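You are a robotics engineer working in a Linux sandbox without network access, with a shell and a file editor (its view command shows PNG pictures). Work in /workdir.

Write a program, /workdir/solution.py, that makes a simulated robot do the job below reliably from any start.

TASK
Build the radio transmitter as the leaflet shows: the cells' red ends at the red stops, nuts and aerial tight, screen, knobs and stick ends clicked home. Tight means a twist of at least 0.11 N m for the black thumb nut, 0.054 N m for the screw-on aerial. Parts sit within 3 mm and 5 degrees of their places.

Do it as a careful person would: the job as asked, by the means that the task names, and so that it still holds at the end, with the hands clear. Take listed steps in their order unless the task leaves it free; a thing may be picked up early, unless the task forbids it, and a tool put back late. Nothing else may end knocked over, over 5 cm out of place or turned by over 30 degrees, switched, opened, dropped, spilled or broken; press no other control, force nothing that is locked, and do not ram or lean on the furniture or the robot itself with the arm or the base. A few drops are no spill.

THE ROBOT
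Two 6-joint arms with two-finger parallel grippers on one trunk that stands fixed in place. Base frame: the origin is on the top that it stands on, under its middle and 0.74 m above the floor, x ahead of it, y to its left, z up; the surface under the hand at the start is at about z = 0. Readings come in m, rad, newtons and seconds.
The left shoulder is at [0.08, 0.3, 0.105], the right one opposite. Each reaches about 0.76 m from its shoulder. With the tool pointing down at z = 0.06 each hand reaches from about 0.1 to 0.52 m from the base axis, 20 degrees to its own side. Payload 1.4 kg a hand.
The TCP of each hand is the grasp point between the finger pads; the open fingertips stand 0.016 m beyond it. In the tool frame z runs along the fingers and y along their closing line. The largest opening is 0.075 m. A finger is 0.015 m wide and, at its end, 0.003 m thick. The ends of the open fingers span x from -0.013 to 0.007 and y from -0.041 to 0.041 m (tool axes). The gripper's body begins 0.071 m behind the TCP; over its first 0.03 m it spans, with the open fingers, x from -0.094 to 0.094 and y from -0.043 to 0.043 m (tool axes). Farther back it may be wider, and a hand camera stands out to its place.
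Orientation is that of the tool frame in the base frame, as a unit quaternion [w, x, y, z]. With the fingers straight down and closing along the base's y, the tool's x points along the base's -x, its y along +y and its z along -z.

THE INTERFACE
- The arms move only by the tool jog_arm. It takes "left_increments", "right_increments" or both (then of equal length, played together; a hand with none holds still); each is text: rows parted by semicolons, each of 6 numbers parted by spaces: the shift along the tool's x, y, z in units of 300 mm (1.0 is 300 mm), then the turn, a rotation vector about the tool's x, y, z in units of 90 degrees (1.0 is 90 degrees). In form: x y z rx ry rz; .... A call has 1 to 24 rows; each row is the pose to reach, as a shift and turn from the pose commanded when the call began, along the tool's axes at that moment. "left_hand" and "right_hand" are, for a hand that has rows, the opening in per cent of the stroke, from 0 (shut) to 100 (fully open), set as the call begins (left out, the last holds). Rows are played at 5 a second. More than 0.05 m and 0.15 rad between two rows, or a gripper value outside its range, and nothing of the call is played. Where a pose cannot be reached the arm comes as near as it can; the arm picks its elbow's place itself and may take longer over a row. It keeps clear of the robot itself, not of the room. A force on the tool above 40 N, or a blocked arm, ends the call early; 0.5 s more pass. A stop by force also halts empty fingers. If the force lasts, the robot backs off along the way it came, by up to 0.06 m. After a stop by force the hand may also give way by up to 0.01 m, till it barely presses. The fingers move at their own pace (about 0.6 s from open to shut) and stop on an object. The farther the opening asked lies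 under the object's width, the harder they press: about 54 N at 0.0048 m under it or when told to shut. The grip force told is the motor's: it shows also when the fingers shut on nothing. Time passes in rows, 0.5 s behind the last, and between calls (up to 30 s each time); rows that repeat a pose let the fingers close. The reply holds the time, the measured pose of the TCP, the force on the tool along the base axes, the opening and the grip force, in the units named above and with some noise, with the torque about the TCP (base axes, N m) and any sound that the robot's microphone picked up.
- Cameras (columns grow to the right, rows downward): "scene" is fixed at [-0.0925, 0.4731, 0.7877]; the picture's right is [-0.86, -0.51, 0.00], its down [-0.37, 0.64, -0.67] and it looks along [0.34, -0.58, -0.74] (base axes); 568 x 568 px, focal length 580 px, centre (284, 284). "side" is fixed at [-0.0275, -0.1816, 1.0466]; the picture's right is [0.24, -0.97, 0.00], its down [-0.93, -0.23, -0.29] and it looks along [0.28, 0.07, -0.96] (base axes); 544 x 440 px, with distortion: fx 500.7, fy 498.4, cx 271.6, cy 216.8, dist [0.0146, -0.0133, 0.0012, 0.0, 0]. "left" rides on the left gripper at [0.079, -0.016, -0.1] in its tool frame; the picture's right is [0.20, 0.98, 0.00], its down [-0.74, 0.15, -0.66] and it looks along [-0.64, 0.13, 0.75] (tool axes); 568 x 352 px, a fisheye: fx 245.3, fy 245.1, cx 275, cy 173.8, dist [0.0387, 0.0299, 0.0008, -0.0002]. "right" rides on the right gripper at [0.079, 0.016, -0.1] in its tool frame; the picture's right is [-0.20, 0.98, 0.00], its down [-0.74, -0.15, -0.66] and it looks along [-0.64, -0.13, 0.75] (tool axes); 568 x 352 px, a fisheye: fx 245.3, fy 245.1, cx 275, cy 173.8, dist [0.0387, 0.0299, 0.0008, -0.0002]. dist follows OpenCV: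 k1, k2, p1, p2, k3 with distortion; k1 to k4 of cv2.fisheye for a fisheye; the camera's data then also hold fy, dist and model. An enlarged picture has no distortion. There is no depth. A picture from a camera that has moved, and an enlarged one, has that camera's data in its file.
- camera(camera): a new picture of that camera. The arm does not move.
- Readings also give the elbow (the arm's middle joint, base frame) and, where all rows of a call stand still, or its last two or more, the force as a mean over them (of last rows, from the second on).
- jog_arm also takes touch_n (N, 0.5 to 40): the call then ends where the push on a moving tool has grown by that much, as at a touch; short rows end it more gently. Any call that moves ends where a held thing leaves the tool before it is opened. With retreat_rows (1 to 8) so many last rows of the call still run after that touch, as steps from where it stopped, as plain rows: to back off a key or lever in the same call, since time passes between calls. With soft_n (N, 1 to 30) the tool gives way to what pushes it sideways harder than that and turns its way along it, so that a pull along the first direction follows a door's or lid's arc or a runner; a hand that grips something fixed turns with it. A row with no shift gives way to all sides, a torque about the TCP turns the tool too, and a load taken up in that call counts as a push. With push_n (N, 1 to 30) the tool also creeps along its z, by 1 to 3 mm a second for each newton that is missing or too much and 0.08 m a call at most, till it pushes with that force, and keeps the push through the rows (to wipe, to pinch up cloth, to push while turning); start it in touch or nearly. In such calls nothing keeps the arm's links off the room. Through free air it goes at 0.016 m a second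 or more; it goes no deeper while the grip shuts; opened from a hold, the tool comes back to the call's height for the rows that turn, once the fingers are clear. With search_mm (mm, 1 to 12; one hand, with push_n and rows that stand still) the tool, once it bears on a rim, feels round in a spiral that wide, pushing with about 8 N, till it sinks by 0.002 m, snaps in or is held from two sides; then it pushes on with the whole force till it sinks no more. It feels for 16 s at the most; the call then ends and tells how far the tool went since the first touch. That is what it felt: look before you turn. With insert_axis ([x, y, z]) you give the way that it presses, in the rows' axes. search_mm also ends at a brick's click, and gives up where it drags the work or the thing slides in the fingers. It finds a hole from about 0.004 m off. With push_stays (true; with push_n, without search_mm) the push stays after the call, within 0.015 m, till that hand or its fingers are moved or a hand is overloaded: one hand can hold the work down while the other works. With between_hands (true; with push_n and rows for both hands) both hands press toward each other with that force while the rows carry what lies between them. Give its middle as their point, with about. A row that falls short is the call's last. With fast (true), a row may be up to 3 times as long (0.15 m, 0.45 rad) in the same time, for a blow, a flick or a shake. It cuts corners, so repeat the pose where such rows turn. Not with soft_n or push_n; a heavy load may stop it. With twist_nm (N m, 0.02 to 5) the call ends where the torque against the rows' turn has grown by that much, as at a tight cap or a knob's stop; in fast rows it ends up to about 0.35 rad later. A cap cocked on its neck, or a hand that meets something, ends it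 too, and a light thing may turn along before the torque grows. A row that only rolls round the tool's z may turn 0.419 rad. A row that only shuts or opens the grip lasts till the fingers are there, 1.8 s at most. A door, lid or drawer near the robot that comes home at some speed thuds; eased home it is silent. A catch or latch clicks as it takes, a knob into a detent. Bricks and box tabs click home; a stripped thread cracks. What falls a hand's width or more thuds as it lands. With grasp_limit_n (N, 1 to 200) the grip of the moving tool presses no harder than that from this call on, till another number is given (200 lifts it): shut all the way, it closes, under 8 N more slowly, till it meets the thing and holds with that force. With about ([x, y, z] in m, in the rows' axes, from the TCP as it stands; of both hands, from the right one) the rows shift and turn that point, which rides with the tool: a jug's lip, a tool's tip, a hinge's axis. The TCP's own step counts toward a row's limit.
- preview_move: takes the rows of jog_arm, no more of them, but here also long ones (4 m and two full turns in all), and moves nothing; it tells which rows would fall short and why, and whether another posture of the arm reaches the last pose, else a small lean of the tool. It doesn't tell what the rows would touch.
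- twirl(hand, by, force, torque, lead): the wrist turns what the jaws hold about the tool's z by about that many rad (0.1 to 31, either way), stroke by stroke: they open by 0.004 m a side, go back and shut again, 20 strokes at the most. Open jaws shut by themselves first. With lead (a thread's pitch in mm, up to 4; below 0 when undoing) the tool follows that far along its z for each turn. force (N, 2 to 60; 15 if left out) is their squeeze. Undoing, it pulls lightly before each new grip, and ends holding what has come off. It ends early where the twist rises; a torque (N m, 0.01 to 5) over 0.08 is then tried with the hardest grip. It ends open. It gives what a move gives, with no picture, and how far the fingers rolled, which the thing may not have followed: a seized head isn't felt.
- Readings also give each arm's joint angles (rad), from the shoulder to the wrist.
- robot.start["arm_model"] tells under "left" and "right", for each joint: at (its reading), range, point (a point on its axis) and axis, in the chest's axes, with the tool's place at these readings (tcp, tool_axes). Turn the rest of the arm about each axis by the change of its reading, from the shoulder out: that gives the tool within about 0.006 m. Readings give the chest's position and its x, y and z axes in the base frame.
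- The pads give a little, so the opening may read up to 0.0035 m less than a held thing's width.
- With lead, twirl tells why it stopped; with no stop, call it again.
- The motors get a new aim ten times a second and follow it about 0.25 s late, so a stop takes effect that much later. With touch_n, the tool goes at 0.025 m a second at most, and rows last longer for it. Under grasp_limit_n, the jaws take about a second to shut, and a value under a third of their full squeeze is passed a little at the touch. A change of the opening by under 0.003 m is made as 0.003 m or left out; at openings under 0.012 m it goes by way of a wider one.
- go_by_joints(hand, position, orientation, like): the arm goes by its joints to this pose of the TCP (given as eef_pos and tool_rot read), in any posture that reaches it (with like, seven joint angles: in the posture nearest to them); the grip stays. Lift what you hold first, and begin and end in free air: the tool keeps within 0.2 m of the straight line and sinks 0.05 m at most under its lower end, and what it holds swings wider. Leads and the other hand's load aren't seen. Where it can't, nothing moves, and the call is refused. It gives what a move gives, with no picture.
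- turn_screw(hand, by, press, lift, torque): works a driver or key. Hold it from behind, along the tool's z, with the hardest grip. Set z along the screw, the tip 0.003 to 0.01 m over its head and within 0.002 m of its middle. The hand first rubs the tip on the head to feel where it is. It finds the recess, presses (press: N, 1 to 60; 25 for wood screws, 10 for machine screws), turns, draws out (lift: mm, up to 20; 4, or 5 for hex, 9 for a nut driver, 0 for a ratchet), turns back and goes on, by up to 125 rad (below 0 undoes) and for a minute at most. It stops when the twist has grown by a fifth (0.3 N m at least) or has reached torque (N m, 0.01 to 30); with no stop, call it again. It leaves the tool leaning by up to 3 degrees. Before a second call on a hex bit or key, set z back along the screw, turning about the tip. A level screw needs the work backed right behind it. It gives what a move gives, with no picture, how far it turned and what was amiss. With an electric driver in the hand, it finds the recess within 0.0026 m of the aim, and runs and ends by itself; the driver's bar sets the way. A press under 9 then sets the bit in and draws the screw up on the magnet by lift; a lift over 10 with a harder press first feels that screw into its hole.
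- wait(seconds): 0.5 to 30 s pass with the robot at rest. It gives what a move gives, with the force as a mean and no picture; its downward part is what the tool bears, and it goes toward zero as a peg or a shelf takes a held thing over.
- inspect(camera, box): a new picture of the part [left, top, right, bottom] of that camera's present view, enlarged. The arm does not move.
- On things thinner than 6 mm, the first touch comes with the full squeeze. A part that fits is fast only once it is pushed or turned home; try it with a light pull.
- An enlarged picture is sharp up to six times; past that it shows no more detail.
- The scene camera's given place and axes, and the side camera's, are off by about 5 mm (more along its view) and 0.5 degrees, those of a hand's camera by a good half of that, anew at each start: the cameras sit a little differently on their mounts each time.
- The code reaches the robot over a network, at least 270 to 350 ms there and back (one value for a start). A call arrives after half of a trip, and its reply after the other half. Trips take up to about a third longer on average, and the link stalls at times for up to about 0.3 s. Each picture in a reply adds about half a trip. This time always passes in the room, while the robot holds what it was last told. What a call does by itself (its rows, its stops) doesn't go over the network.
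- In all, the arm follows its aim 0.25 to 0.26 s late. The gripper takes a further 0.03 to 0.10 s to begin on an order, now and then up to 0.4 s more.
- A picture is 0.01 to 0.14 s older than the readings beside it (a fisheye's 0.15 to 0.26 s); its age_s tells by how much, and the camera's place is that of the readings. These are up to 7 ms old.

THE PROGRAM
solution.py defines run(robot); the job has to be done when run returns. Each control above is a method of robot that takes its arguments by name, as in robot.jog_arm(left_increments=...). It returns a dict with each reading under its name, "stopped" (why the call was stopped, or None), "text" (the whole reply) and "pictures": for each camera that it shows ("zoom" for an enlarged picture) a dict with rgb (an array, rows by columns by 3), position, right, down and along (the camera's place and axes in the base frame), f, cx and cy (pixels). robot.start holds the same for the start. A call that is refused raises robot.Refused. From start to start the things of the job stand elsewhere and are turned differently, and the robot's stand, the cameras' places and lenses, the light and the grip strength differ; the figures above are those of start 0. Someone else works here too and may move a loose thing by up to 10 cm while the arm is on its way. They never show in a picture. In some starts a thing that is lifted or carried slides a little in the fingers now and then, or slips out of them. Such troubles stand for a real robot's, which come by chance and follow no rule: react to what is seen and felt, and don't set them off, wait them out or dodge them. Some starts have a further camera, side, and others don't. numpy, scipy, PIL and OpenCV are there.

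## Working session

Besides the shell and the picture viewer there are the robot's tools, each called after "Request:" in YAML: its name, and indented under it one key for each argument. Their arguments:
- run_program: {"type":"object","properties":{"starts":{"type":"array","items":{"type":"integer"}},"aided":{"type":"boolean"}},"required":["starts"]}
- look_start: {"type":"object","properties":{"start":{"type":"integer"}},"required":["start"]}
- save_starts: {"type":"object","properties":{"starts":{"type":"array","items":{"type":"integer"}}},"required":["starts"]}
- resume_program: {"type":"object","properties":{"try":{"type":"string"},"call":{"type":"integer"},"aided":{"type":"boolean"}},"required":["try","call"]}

Start 0 reads:
time_s: 0.0
left_eef_pos: [0.3931, 0.2968, 0.1116]
left_tool_rot: [-0.014, -0.001, 1.0, -0.002]
left_force: [0.6, 0.5, -0.1]
left_torque: [-0.04, 0.01, 0.0]
left_opening: 0.075
left_grip_force: 0.0
left_joint angles: [0.005, 0.436, 0.0, 1.351, 1.382, 1.566, 0.007]
left_elbow: [0.1918, 0.2991, 0.344]
right_eef_pos: [0.398, -0.2972, 0.1258]
right_tool_rot: [-0.004, 0.0, 1.0, 0.002]
right_force: [0.4, 0.6, -0.2]
right_torque: [0.01, -0.04, 0.0]
right_opening: 0.075
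right_grip_force: 0.1
right_joint angles: [0.007, 0.44, 0.0, 1.286, 1.422, 1.567, 0.007]
right_elbow: [0.1919, -0.299, 0.3441]
chest position: [-0.0, 0.0001, 0.105]
chest axes: [[1.0, 0.0, 0.0], [0.0, 1.0, 0.0], [0.0, 0.0, 1.0]]
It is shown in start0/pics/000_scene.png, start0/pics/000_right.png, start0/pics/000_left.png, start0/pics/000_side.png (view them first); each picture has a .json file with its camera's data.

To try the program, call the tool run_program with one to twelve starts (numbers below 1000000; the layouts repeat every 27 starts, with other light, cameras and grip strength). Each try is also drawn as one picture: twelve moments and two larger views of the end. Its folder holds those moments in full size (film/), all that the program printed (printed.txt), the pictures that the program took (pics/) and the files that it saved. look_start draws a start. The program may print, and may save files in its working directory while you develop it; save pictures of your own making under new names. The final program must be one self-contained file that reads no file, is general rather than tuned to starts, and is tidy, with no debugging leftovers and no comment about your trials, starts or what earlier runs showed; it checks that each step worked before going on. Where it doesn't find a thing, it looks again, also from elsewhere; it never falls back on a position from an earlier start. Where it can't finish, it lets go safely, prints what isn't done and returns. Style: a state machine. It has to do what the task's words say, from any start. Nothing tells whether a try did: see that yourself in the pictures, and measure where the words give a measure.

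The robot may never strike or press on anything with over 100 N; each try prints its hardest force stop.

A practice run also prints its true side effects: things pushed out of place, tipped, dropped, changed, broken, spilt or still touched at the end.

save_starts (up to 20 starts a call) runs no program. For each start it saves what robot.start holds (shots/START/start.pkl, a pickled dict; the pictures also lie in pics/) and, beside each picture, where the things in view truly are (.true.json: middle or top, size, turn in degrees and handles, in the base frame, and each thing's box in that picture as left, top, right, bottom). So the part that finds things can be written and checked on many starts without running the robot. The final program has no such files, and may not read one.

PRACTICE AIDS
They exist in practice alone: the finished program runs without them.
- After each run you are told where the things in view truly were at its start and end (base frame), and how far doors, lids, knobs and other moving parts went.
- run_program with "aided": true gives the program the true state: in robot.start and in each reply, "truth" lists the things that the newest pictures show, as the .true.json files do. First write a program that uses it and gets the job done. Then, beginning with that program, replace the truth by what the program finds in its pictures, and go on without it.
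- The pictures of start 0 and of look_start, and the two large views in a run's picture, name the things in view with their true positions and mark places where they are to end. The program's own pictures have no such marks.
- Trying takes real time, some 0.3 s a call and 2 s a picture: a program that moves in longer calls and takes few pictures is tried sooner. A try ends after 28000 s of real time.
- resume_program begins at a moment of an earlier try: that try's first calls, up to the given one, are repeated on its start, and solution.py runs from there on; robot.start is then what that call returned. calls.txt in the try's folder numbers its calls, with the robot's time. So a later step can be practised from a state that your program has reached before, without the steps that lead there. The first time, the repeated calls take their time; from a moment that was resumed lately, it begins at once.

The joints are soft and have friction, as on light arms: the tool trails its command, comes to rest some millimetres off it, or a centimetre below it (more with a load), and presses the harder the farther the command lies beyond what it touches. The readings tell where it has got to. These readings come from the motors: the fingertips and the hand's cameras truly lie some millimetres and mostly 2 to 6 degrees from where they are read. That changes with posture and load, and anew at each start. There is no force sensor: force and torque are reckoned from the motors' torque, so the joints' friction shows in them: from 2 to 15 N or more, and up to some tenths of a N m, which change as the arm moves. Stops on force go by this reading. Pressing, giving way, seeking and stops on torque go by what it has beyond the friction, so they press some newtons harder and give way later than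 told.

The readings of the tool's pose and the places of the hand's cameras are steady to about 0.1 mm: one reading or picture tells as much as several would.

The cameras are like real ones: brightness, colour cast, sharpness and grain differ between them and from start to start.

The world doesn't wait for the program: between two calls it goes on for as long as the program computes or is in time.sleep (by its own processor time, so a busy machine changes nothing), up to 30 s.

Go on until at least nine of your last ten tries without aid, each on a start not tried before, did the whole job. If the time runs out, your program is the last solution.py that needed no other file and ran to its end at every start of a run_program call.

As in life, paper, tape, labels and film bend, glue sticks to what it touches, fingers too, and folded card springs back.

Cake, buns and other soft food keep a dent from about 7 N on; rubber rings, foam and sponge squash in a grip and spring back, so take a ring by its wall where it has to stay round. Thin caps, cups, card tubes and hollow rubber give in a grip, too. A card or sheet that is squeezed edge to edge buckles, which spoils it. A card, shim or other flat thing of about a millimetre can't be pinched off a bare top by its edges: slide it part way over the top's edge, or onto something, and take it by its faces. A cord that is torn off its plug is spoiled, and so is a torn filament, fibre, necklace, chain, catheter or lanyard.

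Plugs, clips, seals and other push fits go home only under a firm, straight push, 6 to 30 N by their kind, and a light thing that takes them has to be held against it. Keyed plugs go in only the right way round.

```bash
cd /workdir; ls -laR . | head -60; nproc; free -g; python3 -c "import numpy, scipy, cv2, PIL; print(numpy.__version__, scipy.__version__, cv2.__version__, PIL.__version__)"; python3 --version
```

```text
.:
total 16
drwxr-xr-x  4 agent agent 4096 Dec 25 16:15 .
drwxr-xr-x 22 root  root  4096 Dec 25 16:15 ..
drwxr-xr-x  2 agent agent 4096 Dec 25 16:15 pics
drwxr-xr-x  3 agent agent 4096 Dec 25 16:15 start0

./pics:
total 8
drwxr-xr-x 2 agent agent 4096 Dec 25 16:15 .
drwxr-xr-x 4 agent agent 4096 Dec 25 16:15 ..

./start0:
total 12
drwxr-xr-x 3 agent agent 4096 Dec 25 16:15 .
drwxr-xr-x 4 agent agent 4096 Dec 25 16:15 ..
drwxr-xr-x 2 agent agent 4096 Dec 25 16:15 pics

./start0/pics:
total 1524
drwxr-xr-x 2 agent agent   4096 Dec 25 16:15 .
drwxr-xr-x 3 agent agent   4096 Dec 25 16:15 ..
-rw-r--r-- 1 agent agent    272 Jan  1  1970 000_left.json
-rw-r--r-- 1 agent agent 287752 Jan  1  1970 000_left.png
-rw-r--r-- 1 agent agent    275 Jan  1  1970 000_right.json
-rw-r--r-- 1 agent agent 277314 Jan  1  1970 000_right.png
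-rw-r--r-- 1 agent agent    200 Jan  1  1970 000_scene.json
-rw-r--r-- 1 agent agent 549815 Jan  1  1970 000_scene.png
-rw-r--r-- 1 agent agent    275 Jan  1  1970 000_side.json
-rw-r--r-- 1 agent agent 411528 Jan  1  1970 000_side.png
2
               total        used        free      shared  buff/cache   available
Mem:               3           0           3           0           0           3
Swap:              0           0           0
2.3.5 1.16.1 4.12.0 12.3.0
Python 3.13.15
```

View /workdir/start0/pics/000_scene.png

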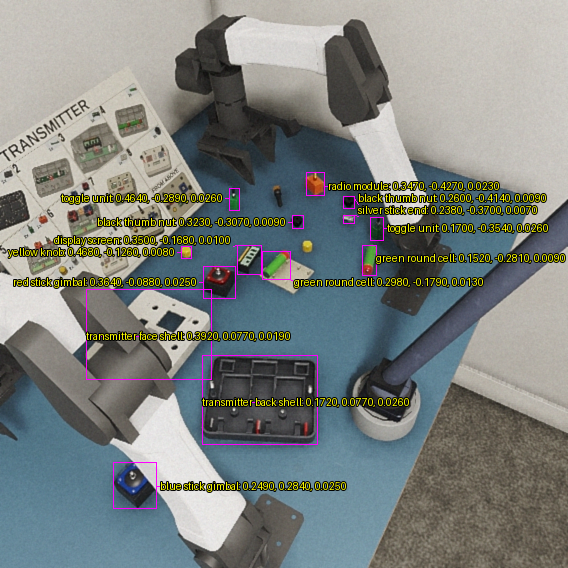

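View /workdir/start0/pics/000_side.png

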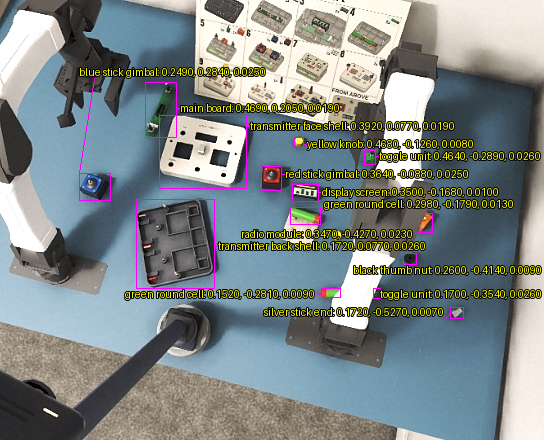

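View /workdir/start0/pics/000_left.png

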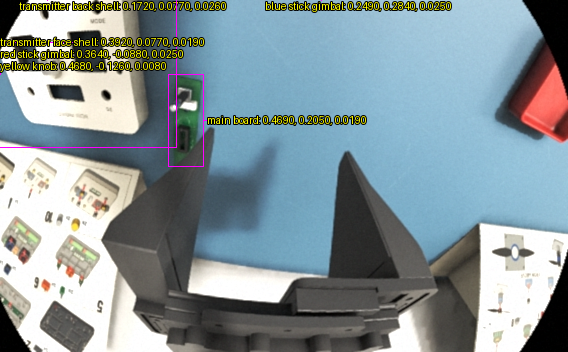

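View /workdir/start0/pics/000_right.png

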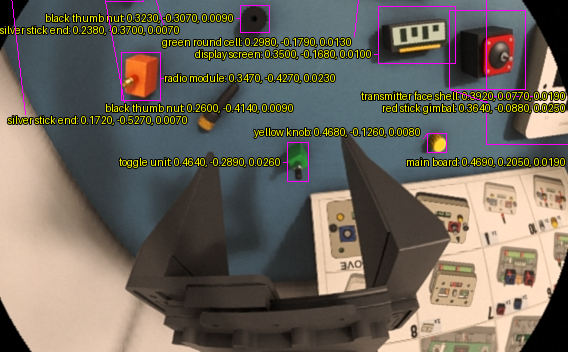

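Request:
save_starts:
  starts: [0,1,2,3,4,5,6,7,8,9,10,11,12,13,14,15,16,17,18,19]

```text
shots/0: start.pkl, pics/000_scene.true.json, pics/000_right.true.json, pics/000_left.true.json, pics/000_side.true.json
shots/1: start.pkl, pics/000_scene.true.json, pics/000_right.true.json, pics/000_left.true.json, pics/000_side.true.json
shots/2: start.pkl, pics/000_scene.true.json, pics/000_right.true.json, pics/000_left.true.json, pics/000_side.true.json
shots/3: start.pkl, pics/000_scene.true.json, pics/000_right.true.json, pics/000_left.true.json, pics/000_side.true.json
shots/4: start.pkl, pics/000_scene.true.json, pics/000_right.true.json, pics/000_left.true.json, pics/000_side.true.json
shots/5: start.pkl, pics/000_scene.true.json, pics/000_right.true.json, pics/000_left.true.json, pics/000_side.true.json
shots/6: start.pkl, pics/000_scene.true.json, pics/000_right.true.json, pics/000_left.true.json, pics/000_side.true.json
shots/7: start.pkl, pics/000_scene.true.json, pics/000_right.true.json, pics/000_left.true.json, pics/000_side.true.json
shots/8: start.pkl, pics/000_scene.true.json, pics/000_right.true.json, pics/000_left.true.json, pics/000_side.true.json
shots/9: start.pkl, pics/000_scene.true.json, pics/000_right.true.json, pics/000_left.true.json, pics/000_side.true.json
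shots/10: start.pkl, pics/000_scene.true.json, pics/000_right.true.json, pics/000_left.true.json, pics/000_side.true.json
shots/11: start.pkl, pics/000_scene.true.json, pics/000_right.true.json, pics/000_left.true.json, pics/000_side.true.json
shots/12: start.pkl, pics/000_scene.true.json, pics/000_right.true.json, pics/000_left.true.json, pics/000_side.true.json
shots/13: start.pkl, pics/000_scene.true.json, pics/000_right.true.json, pics/000_left.true.json, pics/000_side.true.json
shots/14: start.pkl, pics/000_scene.true.json, pics/000_right.true.json, pics/000_left.true.json, pics/000_side.true.json
shots/15: start.pkl, pics/000_scene.true.json, pics/000_right.true.json, pics/000_left.true.json, pics/000_side.true.json
shots/16: start.pkl, pics/000_scene.true.json, pics/000_right.true.json, pics/000_left.true.json, pics/000_side.true.json
shots/17: start.pkl, pics/000_scene.true.json, pics/000_right.true.json, pics/000_left.true.json, pics/000_side.true.json
shots/18: start.pkl, pics/000_scene.true.json, pics/000_right.true.json, pics/000_left.true.json, pics/000_side.true.json
shots/19: start.pkl, pics/000_scene.true.json, pics/000_right.true.json, pics/000_left.true.json, pics/000_side.true.json
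```

```bash
cd /workdir; cat start0/pics/*.json; echo; ls -R shots | head -40
```

```text
{"position": [0.3175, 0.2803, 0.2145], "right": [-0.2035, 0.9791, 0.0022], "down": [0.756, 0.1557, 0.6358], "along": [0.6221, 0.131, -0.7718], "f": 245.3, "cx": 275.0, "cy": 173.8, "fy": 245.1, "dist": [0.0387, 0.0299, 0.0008, -0.0002], "model": "fisheye", "age_s": 0.224}{"position": [0.3201, -0.2806, 0.2264], "right": [0.2036, 0.9791, 0.0022], "down": [0.7424, -0.1558, 0.6517], "along": [0.6384, -0.131, -0.7585], "f": 245.3, "cx": 275.0, "cy": 173.8, "fy": 245.1, "dist": [0.0387, 0.0299, 0.0008, -0.0002], "model": "fisheye", "age_s": 0.227}{"position": [-0.0925, 0.4731, 0.7877], "right": [-0.8629, -0.5054, 0.0], "down": [-0.3732, 0.6373, -0.6742], "along": [0.3407, -0.5818, -0.7385], "f": 579.9, "cx": 284.0, "cy": 284.0, "age_s": 0.029}{"position": [-0.0275, -0.1816, 1.0466], "right": [0.2421, -0.9703, 0.0], "down": [-0.9281, -0.2316, -0.2915], "along": [0.2829, 0.0706, -0.9566], "f": 500.7, "cx": 271.6, "cy": 216.8, "fy": 498.4, "dist": [0.0146, -0.0133, 0.0012, 0.0, 0], "model": "radial", "age_s": 0.034}
shots:
0
1
10
11
12
13
14
15
16
17
18
19
2
3
4
5
6
7
8
9

shots/0:
pics
start.pkl

shots/0/pics:
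000_left.json
000_left.png
000_left.true.json
000_right.json
000_right.png
000_right.true.json
000_scene.json
000_scene.png
000_scene.true.json
000_side.json
000_side.png
000_side.true.json
```

```bash
cd /workdir; cat shots/0/pics/000_scene.true.json; echo; python3 -c "
import pickle
s=pickle.load(open('shots/0/start.pkl','rb'))
for k,v in s.items():
    if k=='pictures':
        for c,p in v.items(): print(c,{a:(b if a!='rgb' else b.shape) for a,b in p.items()})
    else: print(k,repr(v))
"
```

```text
{"time_s": 0.0, "things": [{"name": "transmitter back shell", "centre": [0.172, 0.077, 0.026], "size": [0.17, 0.14, 0.052], "yaw": -153.0, "tilt": 0, "foot_top_z": [0.0, 0.052], "box": [202, 355, 317, 444]}, {"name": "transmitter face shell", "centre": [0.392, 0.077, 0.019], "size": [0.17, 0.14, 0.038], "yaw": 92.0, "tilt": 0, "foot_top_z": [0.0, 0.038], "box": [86, 289, 211, 379]}, {"name": "main board", "centre": [0.469, 0.205, 0.019], "size": [0.134, 0.026, 0.038], "yaw": 176.0, "tilt": 0, "foot_top_z": [0.0, 0.038]}, {"name": "radio module", "centre": [0.347, -0.427, 0.023], "size": [0.034, 0.022, 0.045], "yaw": 154.0, "tilt": 0, "foot_top_z": [0.0, 0.045], "box": [306, 172, 324, 195]}, {"name": "red stick gimbal", "centre": [0.364, -0.088, 0.025], "size": [0.042, 0.042, 0.05], "yaw": 10.0, "tilt": 0, "foot_top_z": [0.0, 0.05], "box": [203, 266, 235, 298]}, {"name": "toggle unit", "centre": [0.17, -0.354, 0.026], "size": [0.016, 0.016, 0.052], "yaw": 164.0, "tilt": 0, "foot_top_z": [0.0, 0.052], "box": [370, 217, 383, 240]}, {"name": "green round cell", "centre": [0.152, -0.281, 0.009], "size": [0.065, 0.018, 0.018], "yaw": 106.0, "tilt": 0, "foot_top_z": [0.0, 0.018], "box": [362, 245, 376, 275]}, {"name": "blue stick gimbal", "centre": [0.249, 0.284, 0.025], "size":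 [0.042, 0.042, 0.05], "yaw": -97.0, "tilt": 0, "foot_top_z": [0.0, 0.05], "box": [113, 462, 156, 508]}, {"name": "toggle unit", "centre": [0.464, -0.289, 0.026], "size": [0.016, 0.016, 0.052], "yaw": -157.0, "tilt": 0, "foot_top_z": [0.0, 0.052], "box": [229, 188, 239, 210]}, {"name": "green round cell", "centre": [0.298, -0.179, 0.013], "size": [0.065, 0.018, 0.018], "yaw": -95.0, "tilt": 5, "foot_top_z": [0.003, 0.023], "box": [262, 251, 290, 279]}, {"name": "display screen", "centre": [0.35, -0.168, 0.01], "size": [0.056, 0.024, 0.02], "yaw": -84.0, "tilt": 0, "foot_top_z": [0.0, 0.021], "box": [237, 245, 261, 274]}, {"name": "black thumb nut", "centre": [0.323, -0.307, 0.009], "size": [0.022, 0.022, 0.018], "yaw": -97.0, "tilt": 0, "foot_top_z": [0.0, 0.018], "box": [292, 215, 303, 228]}, {"name": "silver stick end", "centre": [0.238, -0.37, 0.007], "size": [0.014, 0.014, 0.021], "yaw": 10.0, "tilt": 90, "foot_top_z": [0.0, 0.014], "box": [343, 215, 354, 223]}, {"name": "yellow knob", "centre": [0.468, -0.126, 0.008], "size": [0.018, 0.018, 0.015], "yaw": 91.0, "tilt": 0, "foot_top_z": [0.0, 0.015], "box": [181, 246, 191, 258]}, {"name": "black thumb nut", "centre": [0.26, -0.414, 0.009], "size": [0.022, 0.022, 0.018], "yaw": -72.0, "tilt": 0, "foot_top_z": [0.0, 0.018], "box": [343, 196, 354, 208]}, {"name": "silver stick end", "centre": [0.172, -0.527, 0.007], "size": [0.014, 0.014, 0.021], "yaw": -44.0, "tilt": 90, "foot_top_z": [0.0, 0.014]}]}
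stopped None
text 'time_s: 0.0\nleft_eef_pos: [0.3931, 0.2968, 0.1116]\nleft_tool_rot: [-0.014, -0.001, 1.0, -0.002]\nleft_force: [0.6, 0.5, -0.1]\nleft_torque: [-0.04, 0.01, 0.0]\nleft_opening: 0.075\nleft_grip_force: 0.0\nleft_joint angles: [0.005, 0.436, 0.0, 1.351, 1.382, 1.566, 0.007]\nleft_elbow: [0.1918, 0.2991, 0.344]\nright_eef_pos: [0.398, -0.2972, 0.1258]\nright_tool_rot: [-0.004, 0.0, 1.0, 0.002]\nright_force: [0.4, 0.6, -0.2]\nright_torque: [0.01, -0.04, 0.0]\nright_opening: 0.075\nright_grip_force: 0.1\nright_joint angles: [0.007, 0.44, 0.0, 1.286, 1.422, 1.567, 0.007]\nright_elbow: [0.1919, -0.299, 0.3441]\nchest position: [-0.0, 0.0001, 0.105]\nchest axes: [[1.0, 0.0, 0.0], [0.0, 1.0, 0.0], [0.0, 0.0, 1.0]]'
time_s 0.0
left_eef_pos [0.3931, 0.2968, 0.1116]
left_tool_rot [-0.014, -0.001, 1.0, -0.002]
left_force [0.6, 0.5, -0.1]
left_torque [-0.04, 0.01, 0.0]
left_opening 0.075
left_grip_force 0.0
left_joint angles [0.005, 0.436, 0.0, 1.351, 1.382, 1.566, 0.007]
left_elbow [0.1918, 0.2991, 0.344]
right_eef_pos [0.398, -0.2972, 0.1258]
right_tool_rot [-0.004, 0.0, 1.0, 0.002]
right_force [0.4, 0.6, -0.2]
right_torque [0.01, -0.04, 0.0]
right_opening 0.075
right_grip_force 0.1
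right_joint angles [0.007, 0.44, 0.0, 1.286, 1.422, 1.567, 0.007]
right_elbow [0.1919, -0.299, 0.3441]
chest position [-0.0, 0.0001, 0.105]
chest axes [[1.0, 0.0, 0.0], [0.0, 1.0, 0.0], [0.0, 0.0, 1.0]]
scene {'position': array([-0.0925,  0.4731,  0.7877]), 'right': array([-0.8629, -0.5054,  0.    ]), 'down': array([-0.3732,  0.6373, -0.6742]), 'along': array([ 0.3407, -0.5818, -0.7385]), 'f': 579.9, 'cx': 284.0, 'cy': 284.0, 'age_s': 0.029, 'rgb': (568, 568, 3)}
right {'position': array([ 0.3201, -0.2806,  0.2264]), 'right': array([0.2036, 0.9791, 0.0022]), 'down': array([ 0.7424, -0.1558,  0.6517]), 'along': array([ 0.6384, -0.131 , -0.7585]), 'f': 245.3, 'cx': 275.0, 'cy': 173.8, 'fy': 245.1, 'dist': array([ 0.0387,  0.0299,  0.0008, -0.0002]), 'model': 'fisheye', 'age_s': 0.227, 'rgb': (352, 568, 3)}
left {'position': array([0.3175, 0.2803, 0.2145]), 'right': array([-0.2035,  0.9791,  0.0022]), 'down': array([0.756 , 0.1557, 0.6358]), 'along': array([ 0.6221,  0.131 , -0.7718]), 'f': 245.3, 'cx': 275.0, 'cy': 173.8, 'fy': 245.1, 'dist': array([ 0.0387,  0.0299,  0.0008, -0.0002]), 'model': 'fisheye', 'age_s': 0.224, 'rgb': (352, 568, 3)}
side {'position': array([-0.0275, -0.1816,  1.0466]), 'right': array([ 0.2421, -0.9703,  0.    ]), 'down': array([-0.9281, -0.2316, -0.2915]), 'along': array([ 0.2829,  0.0706, -0.9566]), 'f': 500.7, 'cx': 271.6, 'cy': 216.8, 'fy': 498.4, 'dist': array([ 0.0146, -0.0133,  0.0012,  0.    ,  0.    ]), 'model': 'radial', 'age_s': 0.034, 'rgb': (440, 544, 3)}
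arm_model {'left': {'at': [0.00611, 0.43616, 0.0, 1.35019, 1.383, 1.56626, 0.00716], 'range': [[-2.58309, 3.01942], [-1.53589, 2.05949], [0.0, 0.0], [0.03491, 3.05433], [-1.53589, 1.53589], [0.03491, 3.10669], [-2.05949, 2.05949]], 'point': [[0.06, 0.3, -0.0409], [0.08, 0.2999, 0.0], [0.08, 0.2999, 0.0], [0.1915, 0.2992, 0.2393], [0.4437, 0.2976, 0.2455], [0.4811, 0.2974, 0.1705], [0.4406, 0.2975, 0.1363]], 'axis': [[0.0, 0.0, -1.0], [0.0061, 1.0, 0.0], [0.0, 0.0, 0.0], [0.0061, 1.0, 0.0], [0.0061, 1.0, 0.0], [0.9996, -0.0061, -0.0277], [0.0278, 0.0043, 0.9996]], 'slides': [False, False, False, False, False, False, False], 'tcp': [0.393, 0.2969, 0.0065], 'tool_axes': [[-0.9996, -0.0011, 0.0278], [-0.0012, 1.0, -0.0043], [-0.0278, -0.0043, -0.9996]]}, 'right': {'at': [0.00663, 0.43895, 0.0, 1.28578, 1.42332, 1.56783, 0.00716], 'range': [[-2.58309, 3.01942], [-1.53589, 2.05949], [0.0, 0.0], [0.03491, 3.05433], [-1.53589, 1.53589], [0.03491, 3.10669], [-2.05949, 2.05949]], 'point': [[0.06, -0.3, -0.0409], [0.08, -0.2998, 0.0], [0.08, -0.2998, 0.0], [0.1922, -0.2991, 0.239], [0.4435, -0.2975, 0.2607], [0.4825, -0.2972, 0.1864], [0.4428, -0.2974, 0.1514]], 'axis': [[0.0, 0.0, 1.0], [-0.0065, 1.0, 0.0], [0.0, 0.0, 0.0], [-0.0065, 1.0, 0.0], [-0.0065, 1.0, 0.0], [-1.0, -0.0065, 0.0066], [-0.0066, 0.0029, -1.0]], 'slides': [False, False, False, False, False, False, False], 'tcp': [0.3979, -0.297, 0.0207], 'tool_axes': [[-1.0, 0.0006, 0.0066], [0.0006, 1.0, 0.0029], [-0.0066, 0.0029, -1.0]]}}
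```

Request:
save_starts:
  starts: [20,21,22,23,24,25,26]

```text
shots/20: start.pkl, pics/000_scene.true.json, pics/000_right.true.json, pics/000_left.true.json, pics/000_side.true.json
shots/21: start.pkl, pics/000_scene.true.json, pics/000_right.true.json, pics/000_left.true.json, pics/000_side.true.json
shots/22: start.pkl, pics/000_scene.true.json, pics/000_right.true.json, pics/000_left.true.json, pics/000_side.true.json
shots/23: start.pkl, pics/000_scene.true.json, pics/000_right.true.json, pics/000_left.true.json, pics/000_side.true.json
shots/24: start.pkl, pics/000_scene.true.json, pics/000_right.true.json, pics/000_left.true.json, pics/000_side.true.json
shots/25: start.pkl, pics/000_scene.true.json, pics/000_right.true.json, pics/000_left.true.json, pics/000_side.true.json
shots/26: start.pkl, pics/000_scene.true.json, pics/000_right.true.json, pics/000_left.true.json, pics/000_side.true.json
```

```bash
cd /workdir; mkdir -p tools view; cat > tools/mont.py <<'E'
import sys
from PIL import Image, ImageDraw
def mont(files,out,cols,scale=1.0,labels=None):
    ims=[Image.open(f).convert('RGB') if isinstance(f,str) else Image.fromarray(f) for f in files]
    ims=[i.resize((int(i.width*scale),int(i.height*scale)),Image.LANCZOS) for i in ims]
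    w=max(i.width for i in ims);h=max(i.height for i in ims)
    rows=(len(ims)+cols-1)//cols
    M=Image.new('RGB',(w*cols,h*rows))
    for k,i in enumerate(ims):
        M.paste(i,((k%cols)*w,(k//cols)*h))
        if labels: ImageDraw.Draw(M).text(((k%cols)*w+3,(k//cols)*h+3),str(labels[k]),fill=(255,0,0))
    M.save(out)
if __name__=='__main__':
    mont(sys.argv[4:],sys.argv[1],int(sys.argv[2]),float(sys.argv[3]),[f[-28:] for f in sys.argv[4:]])
E
python3 tools/mont.py view/a.png 3 1 shots/{1,2,3,4,5,6,7,8,9}/pics/000_scene.png
python3 - <<'E'
import json,glob
for s in range(27):
    T={}
    for f in glob.glob(f'/workdir/shots/{s}/pics/*.true.json'):
        for t in json.load(open(f))['things']:
            T[(t['name'],tuple(t['centre']))]=t
    print(s,len(T), len(glob.glob(f'/workdir/shots/{s}/pics/*.true.json')))
    if s<3:
        for k,t in sorted(T.items()): print('   ',{a:b for a,b in t.items() if a!='box'})
E
```

```text
0 16 4
    {'name': 'black thumb nut', 'centre': [0.26, -0.414, 0.009], 'size': [0.022, 0.022, 0.018], 'yaw': -72.0, 'tilt': 0, 'foot_top_z': [0.0, 0.018]}
    {'name': 'black thumb nut', 'centre': [0.323, -0.307, 0.009], 'size': [0.022, 0.022, 0.018], 'yaw': -97.0, 'tilt': 0, 'foot_top_z': [0.0, 0.018]}
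    {'name': 'blue stick gimbal', 'centre': [0.249, 0.284, 0.025], 'size': [0.042, 0.042, 0.05], 'yaw': -97.0, 'tilt': 0, 'foot_top_z': [0.0, 0.05]}
    {'name': 'display screen', 'centre': [0.35, -0.168, 0.01], 'size': [0.056, 0.024, 0.02], 'yaw': -84.0, 'tilt': 0, 'foot_top_z': [0.0, 0.021]}
    {'name': 'green round cell', 'centre': [0.152, -0.281, 0.009], 'size': [0.065, 0.018, 0.018], 'yaw': 106.0, 'tilt': 0, 'foot_top_z': [0.0, 0.018]}
    {'name': 'green round cell', 'centre': [0.298, -0.179, 0.013], 'size': [0.065, 0.018, 0.018], 'yaw': -95.0, 'tilt': 5, 'foot_top_z': [0.003, 0.023]}
    {'name': 'main board', 'centre': [0.469, 0.205, 0.019], 'size': [0.134, 0.026, 0.038], 'yaw': 176.0, 'tilt': 0, 'foot_top_z': [0.0, 0.038]}
    {'name': 'radio module', 'centre': [0.347, -0.427, 0.023], 'size': [0.034, 0.022, 0.045], 'yaw': 154.0, 'tilt': 0, 'foot_top_z': [0.0, 0.045]}
    {'name': 'red stick gimbal', 'centre': [0.364, -0.088, 0.025], 'size': [0.042, 0.042, 0.05], 'yaw': 10.0, 'tilt': 0, 'foot_top_z': [0.0, 0.05]}
    {'name': 'silver stick end', 'centre': [0.172, -0.527, 0.007], 'size': [0.014, 0.014, 0.021], 'yaw': -44.0, 'tilt': 90, 'foot_top_z': [0.0, 0.014]}
    {'name': 'silver stick end', 'centre': [0.238, -0.37, 0.007], 'size': [0.014, 0.014, 0.021], 'yaw': 10.0, 'tilt': 90, 'foot_top_z': [0.0, 0.014]}
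    {'name': 'toggle unit', 'centre': [0.17, -0.354, 0.026], 'size': [0.016, 0.016, 0.052], 'yaw': 164.0, 'tilt': 0, 'foot_top_z': [0.0, 0.052]}
    {'name': 'toggle unit', 'centre': [0.464, -0.289, 0.026], 'size': [0.016, 0.016, 0.052], 'yaw': -157.0, 'tilt': 0, 'foot_top_z': [0.0, 0.052]}
    {'name': 'transmitter back shell', 'centre': [0.172, 0.077, 0.026], 'size': [0.17, 0.14, 0.052], 'yaw': -153.0, 'tilt': 0, 'foot_top_z': [0.0, 0.052]}
    {'name': 'transmitter face shell', 'centre': [0.392, 0.077, 0.019], 'size': [0.17, 0.14, 0.038], 'yaw': 92.0, 'tilt': 0, 'foot_top_z': [0.0, 0.038]}
    {'name': 'yellow knob', 'centre': [0.468, -0.126, 0.008], 'size': [0.018, 0.018, 0.015], 'yaw': 91.0, 'tilt': 0, 'foot_top_z': [0.0, 0.015]}
1 16 4
    {'name': 'black thumb nut', 'centre': [0.337, -0.232, 0.009], 'size': [0.022, 0.022, 0.018], 'yaw': -11.0, 'tilt': 0, 'foot_top_z': [0.0, 0.018]}
    {'name': 'black thumb nut', 'centre': [0.426, -0.177, 0.009], 'size': [0.022, 0.022, 0.018], 'yaw': -102.0, 'tilt': 0, 'foot_top_z': [0.0, 0.018]}
    {'name': 'blue stick gimbal', 'centre': [0.28, 0.305, 0.025], 'size': [0.042, 0.042, 0.05], 'yaw': 121.0, 'tilt': 0, 'foot_top_z': [0.0, 0.05]}
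    {'name': 'display screen', 'centre': [0.37, -0.114, 0.01], 'size': [0.056, 0.024, 0.02], 'yaw': 134.0, 'tilt': 0, 'foot_top_z': [0.0, 0.021]}
    {'name': 'green round cell', 'centre': [0.145, -0.141, 0.012], 'size': [0.065, 0.018, 0.018], 'yaw': -11.0, 'tilt': 5, 'foot_top_z': [0.0, 0.024]}
    {'name': 'green round cell', 'centre': [0.294, -0.129, 0.009], 'size': [0.065, 0.018, 0.018], 'yaw': 110.0, 'tilt': 0, 'foot_top_z': [0.0, 0.018]}
    {'name': 'main board', 'centre': [0.131, 0.159, 0.019], 'size': [0.134, 0.026, 0.038], 'yaw': 18.0, 'tilt': 0, 'foot_top_z': [0.0, 0.038]}
    {'name': 'radio module', 'centre': [0.489, -0.257, 0.023], 'size': [0.034, 0.022, 0.045], 'yaw': -103.0, 'tilt': 0, 'foot_top_z': [0.0, 0.045]}
    {'name': 'red stick gimbal', 'centre': [0.473, 0.081, 0.025], 'size': [0.042, 0.042, 0.05], 'yaw': 80.0, 'tilt': 0, 'foot_top_z': [0.0, 0.05]}
    {'name': 'silver stick end', 'centre': [0.119, -0.233, 0.007], 'size': [0.014, 0.014, 0.021], 'yaw': -80.0, 'tilt': 90, 'foot_top_z': [0.0, 0.014]}
    {'name': 'silver stick end', 'centre': [0.311, -0.326, 0.007], 'size': [0.014, 0.014, 0.021], 'yaw': -44.0, 'tilt': 90, 'foot_top_z': [0.0, 0.014]}
    {'name': 'toggle unit', 'centre': [0.161, 0.013, 0.026], 'size': [0.016, 0.016, 0.052], 'yaw': -42.0, 'tilt': 0, 'foot_top_z': [0.0, 0.052]}
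    {'name': 'toggle unit', 'centre': [0.437, -0.019, 0.026], 'size': [0.016, 0.016, 0.052], 'yaw': -22.0, 'tilt': 0, 'foot_top_z': [0.0, 0.052]}
    {'name': 'transmitter back shell', 'centre': [0.291, 0.053, 0.026], 'size': [0.17, 0.14, 0.052], 'yaw': -90.0, 'tilt': 0, 'foot_top_z': [0.0, 0.052]}
    {'name': 'transmitter face shell', 'centre': [0.416, 0.235, 0.019], 'size': [0.17, 0.14, 0.038], 'yaw': 3.0, 'tilt': 0, 'foot_top_z': [0.0, 0.038]}
    {'name': 'yellow knob', 'centre': [0.485, -0.11, 0.008], 'size': [0.018, 0.018, 0.015], 'yaw': -98.0, 'tilt': 0, 'foot_top_z': [0.0, 0.015]}
2 16 4
    {'name': 'black thumb nut', 'centre': [0.261, -0.294, 0.009], 'size': [0.022, 0.022, 0.018], 'yaw': -97.0, 'tilt': 0, 'foot_top_z': [0.0, 0.018]}
    {'name': 'black thumb nut', 'centre': [0.374, -0.331, 0.009], 'size': [0.022, 0.022, 0.018], 'yaw': -1.0, 'tilt': 0, 'foot_top_z': [0.0, 0.018]}
    {'name': 'blue stick gimbal', 'centre': [0.178, 0.106, 0.025], 'size': [0.042, 0.042, 0.05], 'yaw': -141.0, 'tilt': 0, 'foot_top_z': [0.0, 0.05]}
    {'name': 'display screen', 'centre': [0.384, -0.233, 0.01], 'size': [0.056, 0.024, 0.02], 'yaw': 88.0, 'tilt': 0, 'foot_top_z': [0.0, 0.021]}
    {'name': 'green round cell', 'centre': [0.065, -0.148, 0.009], 'size': [0.065, 0.018, 0.018], 'yaw': 93.0, 'tilt': 0, 'foot_top_z': [0.0, 0.018]}
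    {'name': 'green round cell', 'centre': [0.317, -0.23, 0.011], 'size': [0.065, 0.018, 0.018], 'yaw': 152.0, 'tilt': 4, 'foot_top_z': [0.0, 0.022]}
    {'name': 'main board', 'centre': [0.3, 0.326, 0.019], 'size': [0.134, 0.026, 0.038], 'yaw': 22.0, 'tilt': 0, 'foot_top_z': [0.0, 0.038]}
    {'name': 'radio module', 'centre': [0.603, -0.301, 0.023], 'size': [0.034, 0.022, 0.045], 'yaw': -29.0, 'tilt': 0, 'foot_top_z': [0.0, 0.045]}
    {'name': 'red stick gimbal', 'centre': [0.128, 0.187, 0.025], 'size': [0.042, 0.042, 0.05], 'yaw': 62.0, 'tilt': 0, 'foot_top_z': [0.0, 0.05]}
    {'name': 'silver stick end', 'centre': [0.259, -0.481, 0.007], 'size': [0.014, 0.014, 0.021], 'yaw': -86.0, 'tilt': 90, 'foot_top_z': [0.0, 0.014]}
    {'name': 'silver stick end', 'centre': [0.304, -0.404, 0.007], 'size': [0.014, 0.014, 0.021], 'yaw': 128.0, 'tilt': 90, 'foot_top_z': [0.0, 0.014]}
    {'name': 'toggle unit', 'centre': [0.417, -0.477, 0.026], 'size': [0.016, 0.016, 0.052], 'yaw': 153.0, 'tilt': 0, 'foot_top_z': [0.0, 0.052]}
    {'name': 'toggle unit', 'centre': [0.472, -0.147, 0.026], 'size': [0.016, 0.016, 0.052], 'yaw': -122.0, 'tilt': 0, 'foot_top_z': [0.0, 0.052]}
    {'name': 'transmitter back shell', 'centre': [0.24, -0.08, 0.026], 'size': [0.17, 0.14, 0.052], 'yaw': 14.0, 'tilt': 0, 'foot_top_z': [0.0, 0.052]}
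    {'name': 'transmitter face shell', 'centre': [0.352, 0.165, 0.019], 'size': [0.17, 0.14, 0.038], 'yaw': -79.0, 'tilt': 0, 'foot_top_z': [0.0, 0.038]}
    {'name': 'yellow knob', 'centre': [0.446, -0.098, 0.008], 'size': [0.018, 0.018, 0.015], 'yaw': -82.0, 'tilt': 0, 'foot_top_z': [0.0, 0.015]}
3 16 4
4 16 4
5 16 4
6 16 4
7 16 4
8 16 4
9 16 4
10 16 4
11 16 4
12 16 4
13 16 4
14 16 4
15 16 4
16 16 4
17 16 4
18 16 4
19 16 4
20 16 4
21 16 4
22 16 4
23 16 4
24 16 4
25 16 4
26 16 4
```

View /workdir/view/a.png

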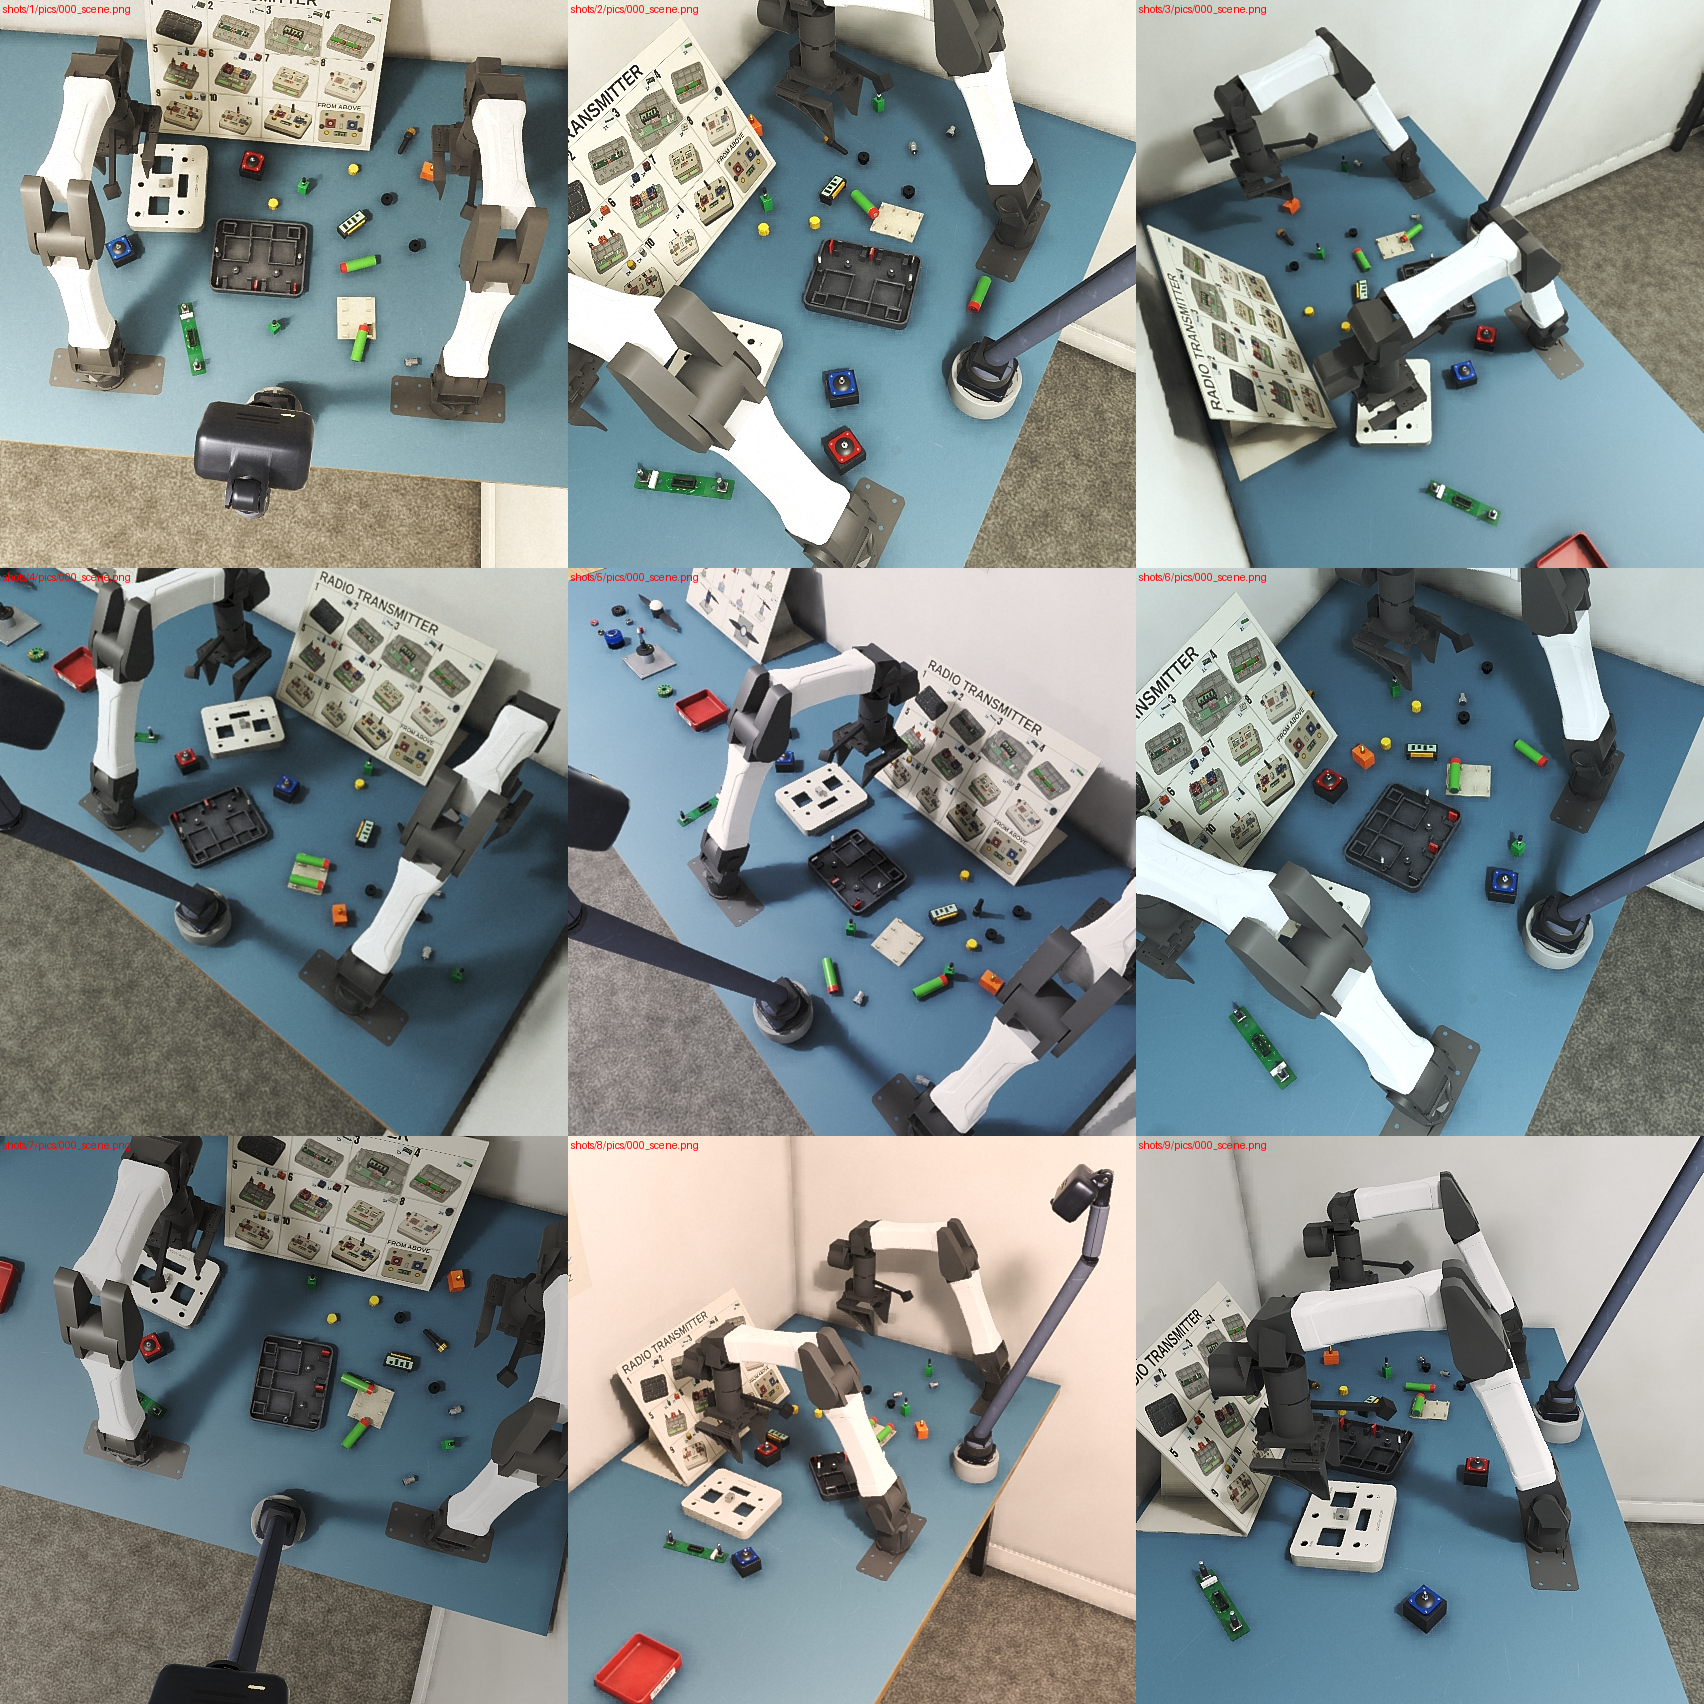

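```bash
cd /workdir; cat > solution.py <<'E'
import numpy as np, pickle
from PIL import Image
def run(robot):
    print([m for m in dir(robot) if not m.startswith('_')])
    def z(cam, box, name):
        r = robot.inspect(camera=cam, box=box)
        p = r['pictures']['zoom']
        Image.fromarray(p['rgb']).save(name + '.png')
        print(name, {k: (v if k != 'rgb' else v.shape) for k, v in p.items()})
        return r
    r = z('scene', [140, 0, 400, 160], 'leaf')
    print(r['text'], r.keys())
    print(r.get('truth'))
    z('scene', [145, 0, 265, 95], 'leaf1')
    z('scene', [260, 0, 390, 100], 'leaf2')
    z('scene', [145, 70, 265, 150], 'leaf3')
    z('scene', [260, 70, 390, 155], 'leaf4')
    z('scene', [200, 205, 320, 310], 'back')
    z('scene', [115, 130, 225, 240], 'face')
    z('scene', [150, 290, 250, 390], 'board')
    z('scene', [330, 160, 430, 260], 'parts')
    z('scene', [320, 280, 430, 380], 'parts2')
E
```

```text
(no output)
```

Request:
run_program:
  starts: [1]
  aided: true

```text
start 1: the program ran to its end; ended at 6 s after 10 calls; force stops 0; side effects: none; picture: runs/003_start1/film.png
truly, at the start (base frame, m): transmitter back shell middle [0.291, 0.053, 0.026], turned -90.0 degrees; transmitter face shell middle [0.416, 0.235, 0.019], turned 3.0 degrees; main board middle [0.131, 0.159, 0.019], turned 18.0 degrees; radio module middle [0.489, -0.257, 0.023], turned -103.0 degrees; red stick gimbal middle [0.473, 0.081, 0.025], turned 80.0 degrees; toggle unit middle [0.161, 0.013, 0.026], turned -42.0 degrees; green round cell middle [0.145, -0.141, 0.012], turned -11.0 degrees; blue stick gimbal middle [0.28, 0.305, 0.025], turned 121.0 degrees; toggle unit middle [0.437, -0.019, 0.026], turned -22.0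 degrees; green round cell middle [0.294, -0.129, 0.009], turned 110.0 degrees; display screen middle [0.37, -0.114, 0.01], turned 134.0 degrees; black thumb nut middle [0.426, -0.177, 0.009], turned -102.0 degrees; silver stick end middle [0.119, -0.233, 0.007], turned -80.0 degrees; yellow knob middle [0.485, -0.11, 0.008], turned -98.0 degrees; black thumb nut middle [0.337, -0.232, 0.009], turned -11.0 degrees; silver stick end middle [0.311, -0.326, 0.007], turned -44.0 degrees
truly, at the end (base frame, m): transmitter back shell middle [0.291, 0.053, 0.026], turned -90.0 degrees; transmitter face shell middle [0.416, 0.235, 0.019], turned 3.0 degrees; main board middle [0.131, 0.159, 0.019], turned 18.0 degrees; radio module middle [0.489, -0.257, 0.023], turned -103.0 degrees; red stick gimbal middle [0.473, 0.081, 0.025], turned 80.0 degrees; toggle unit middle [0.161, 0.013, 0.026], turned -42.0 degrees; green round cell middle [0.145, -0.141, 0.012], turned -11.0 degrees; blue stick gimbal middle [0.28, 0.305, 0.025], turned 121.0 degrees; toggle unit middle [0.437, -0.019, 0.026], turned -22.0 degrees; green round cell middle [0.294, -0.129, 0.009], turned 110.0 degrees; display screen middle [0.37, -0.114, 0.01], turned 134.0 degrees; black thumb nut middle [0.426, -0.177, 0.009], turned -102.0 degrees; silver stick end middle [0.119, -0.233, 0.007], turned -80.0 degrees; yellow knob middle [0.485, -0.11, 0.008], turned -98.0 degrees; black thumb nut middle [0.337, -0.232, 0.009], turned -11.0 degrees; silver stick end middle [0.311, -0.326, 0.007], turned -44.0 degrees
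-0.326, 0.007], 'size': [0.014, 0.014, 0.021], 'yaw': -44.0, 'tilt': 90, 'foot_top_z': [0.0, 0.014]}]
leaf1 {'position': array([-0.191 , -0.028 ,  1.3583]), 'right': array([ 0.0828, -0.9966,  0.    ]), 'down': array([-0.9494, -0.0789, -0.3039]), 'along': array([ 0.3029,  0.0252, -0.9527]), 'f': 3693.3, 'cx': 657.9, 'cy': 1344.3, 'age_s': 0.041, 'rgb': (568, 568, 3)}
leaf2 {'position': array([-0.191 , -0.028 ,  1.3583]), 'right': array([ 0.0828, -0.9966,  0.    ]), 'down': array([-0.9494, -0.0789, -0.3039]), 'along': array([ 0.3029,  0.0252, -0.9527]), 'f': 3409.2, 'cx': 104.9, 'cy': 1240.9, 'age_s': 0.028, 'rgb': (568, 568, 3)}
leaf3 {'position': array([-0.191 , -0.028 ,  1.3583]), 'right': array([ 0.0828, -0.9966,  0.    ]), 'down': array([-0.9494, -0.0789, -0.3039]), 'along': array([ 0.3029,  0.0252, -0.9527]), 'f': 3693.3, 'cx': 657.9, 'cy': 1107.6, 'age_s': 0.049, 'rgb': (568, 568, 3)}
leaf4 {'position': array([-0.191 , -0.028 ,  1.3583]), 'right': array([ 0.0828, -0.9966,  0.    ]), 'down': array([-0.9494, -0.0789, -0.3039]), 'along': array([ 0.3029,  0.0252, -0.9527]), 'f': 3409.2, 'cx': 104.9, 'cy': 1033.3, 'age_s': 0.027, 'rgb': (568, 568, 3)}
back {'position': array([-0.191 , -0.028 ,  1.3583]), 'right': array([ 0.0828, -0.9966,  0.    ]), 'down': array([-0.9494, -0.0789, -0.3039]), 'along': array([ 0.3029,  0.0252, -0.9527]), 'f': 3693.3, 'cx': 397.6, 'cy': 409.4, 'age_s': 0.025, 'rgb': (568, 568, 3)}
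face {'position': array([-0.191 , -0.028 ,  1.3583]), 'right': array([ 0.0828, -0.9966,  0.    ]), 'down': array([-0.9494, -0.0789, -0.3039]), 'along': array([ 0.3029,  0.0252, -0.9527]), 'f': 4029.1, 'cx': 872.7, 'cy': 795.2, 'age_s': 0.019, 'rgb': (568, 568, 3)}
board {'position': array([-0.191 , -0.028 ,  1.3583]), 'right': array([ 0.0828, -0.9966,  0.    ]), 'down': array([-0.9494, -0.0789, -0.3039]), 'along': array([ 0.3029,  0.0252, -0.9527]), 'f': 4432.0, 'cx': 761.1, 'cy': -34.1, 'age_s': 0.037, 'rgb': (568, 568, 3)}
parts {'position': array([-0.191 , -0.028 ,  1.3583]), 'right': array([ 0.0828, -0.9966,  0.    ]), 'down': array([-0.9494, -0.0789, -0.3039]), 'along': array([ 0.3029,  0.0252, -0.9527]), 'f': 4432.0, 'cx': -261.3, 'cy': 704.3, 'age_s': 0.041, 'rgb': (568, 568, 3)}
parts2 {'position': array([-0.191 , -0.028 ,  1.3583]), 'right': array([ 0.0828, -0.9966,  0.    ]), 'down': array([-0.9494, -0.0789, -0.3039]), 'along': array([ 0.3029,  0.0252, -0.9527]), 'f': 4029.1, 'cx': -185.9, 'cy': 46.5, 'age_s': 0.026, 'rgb': (568, 568, 3)}
```

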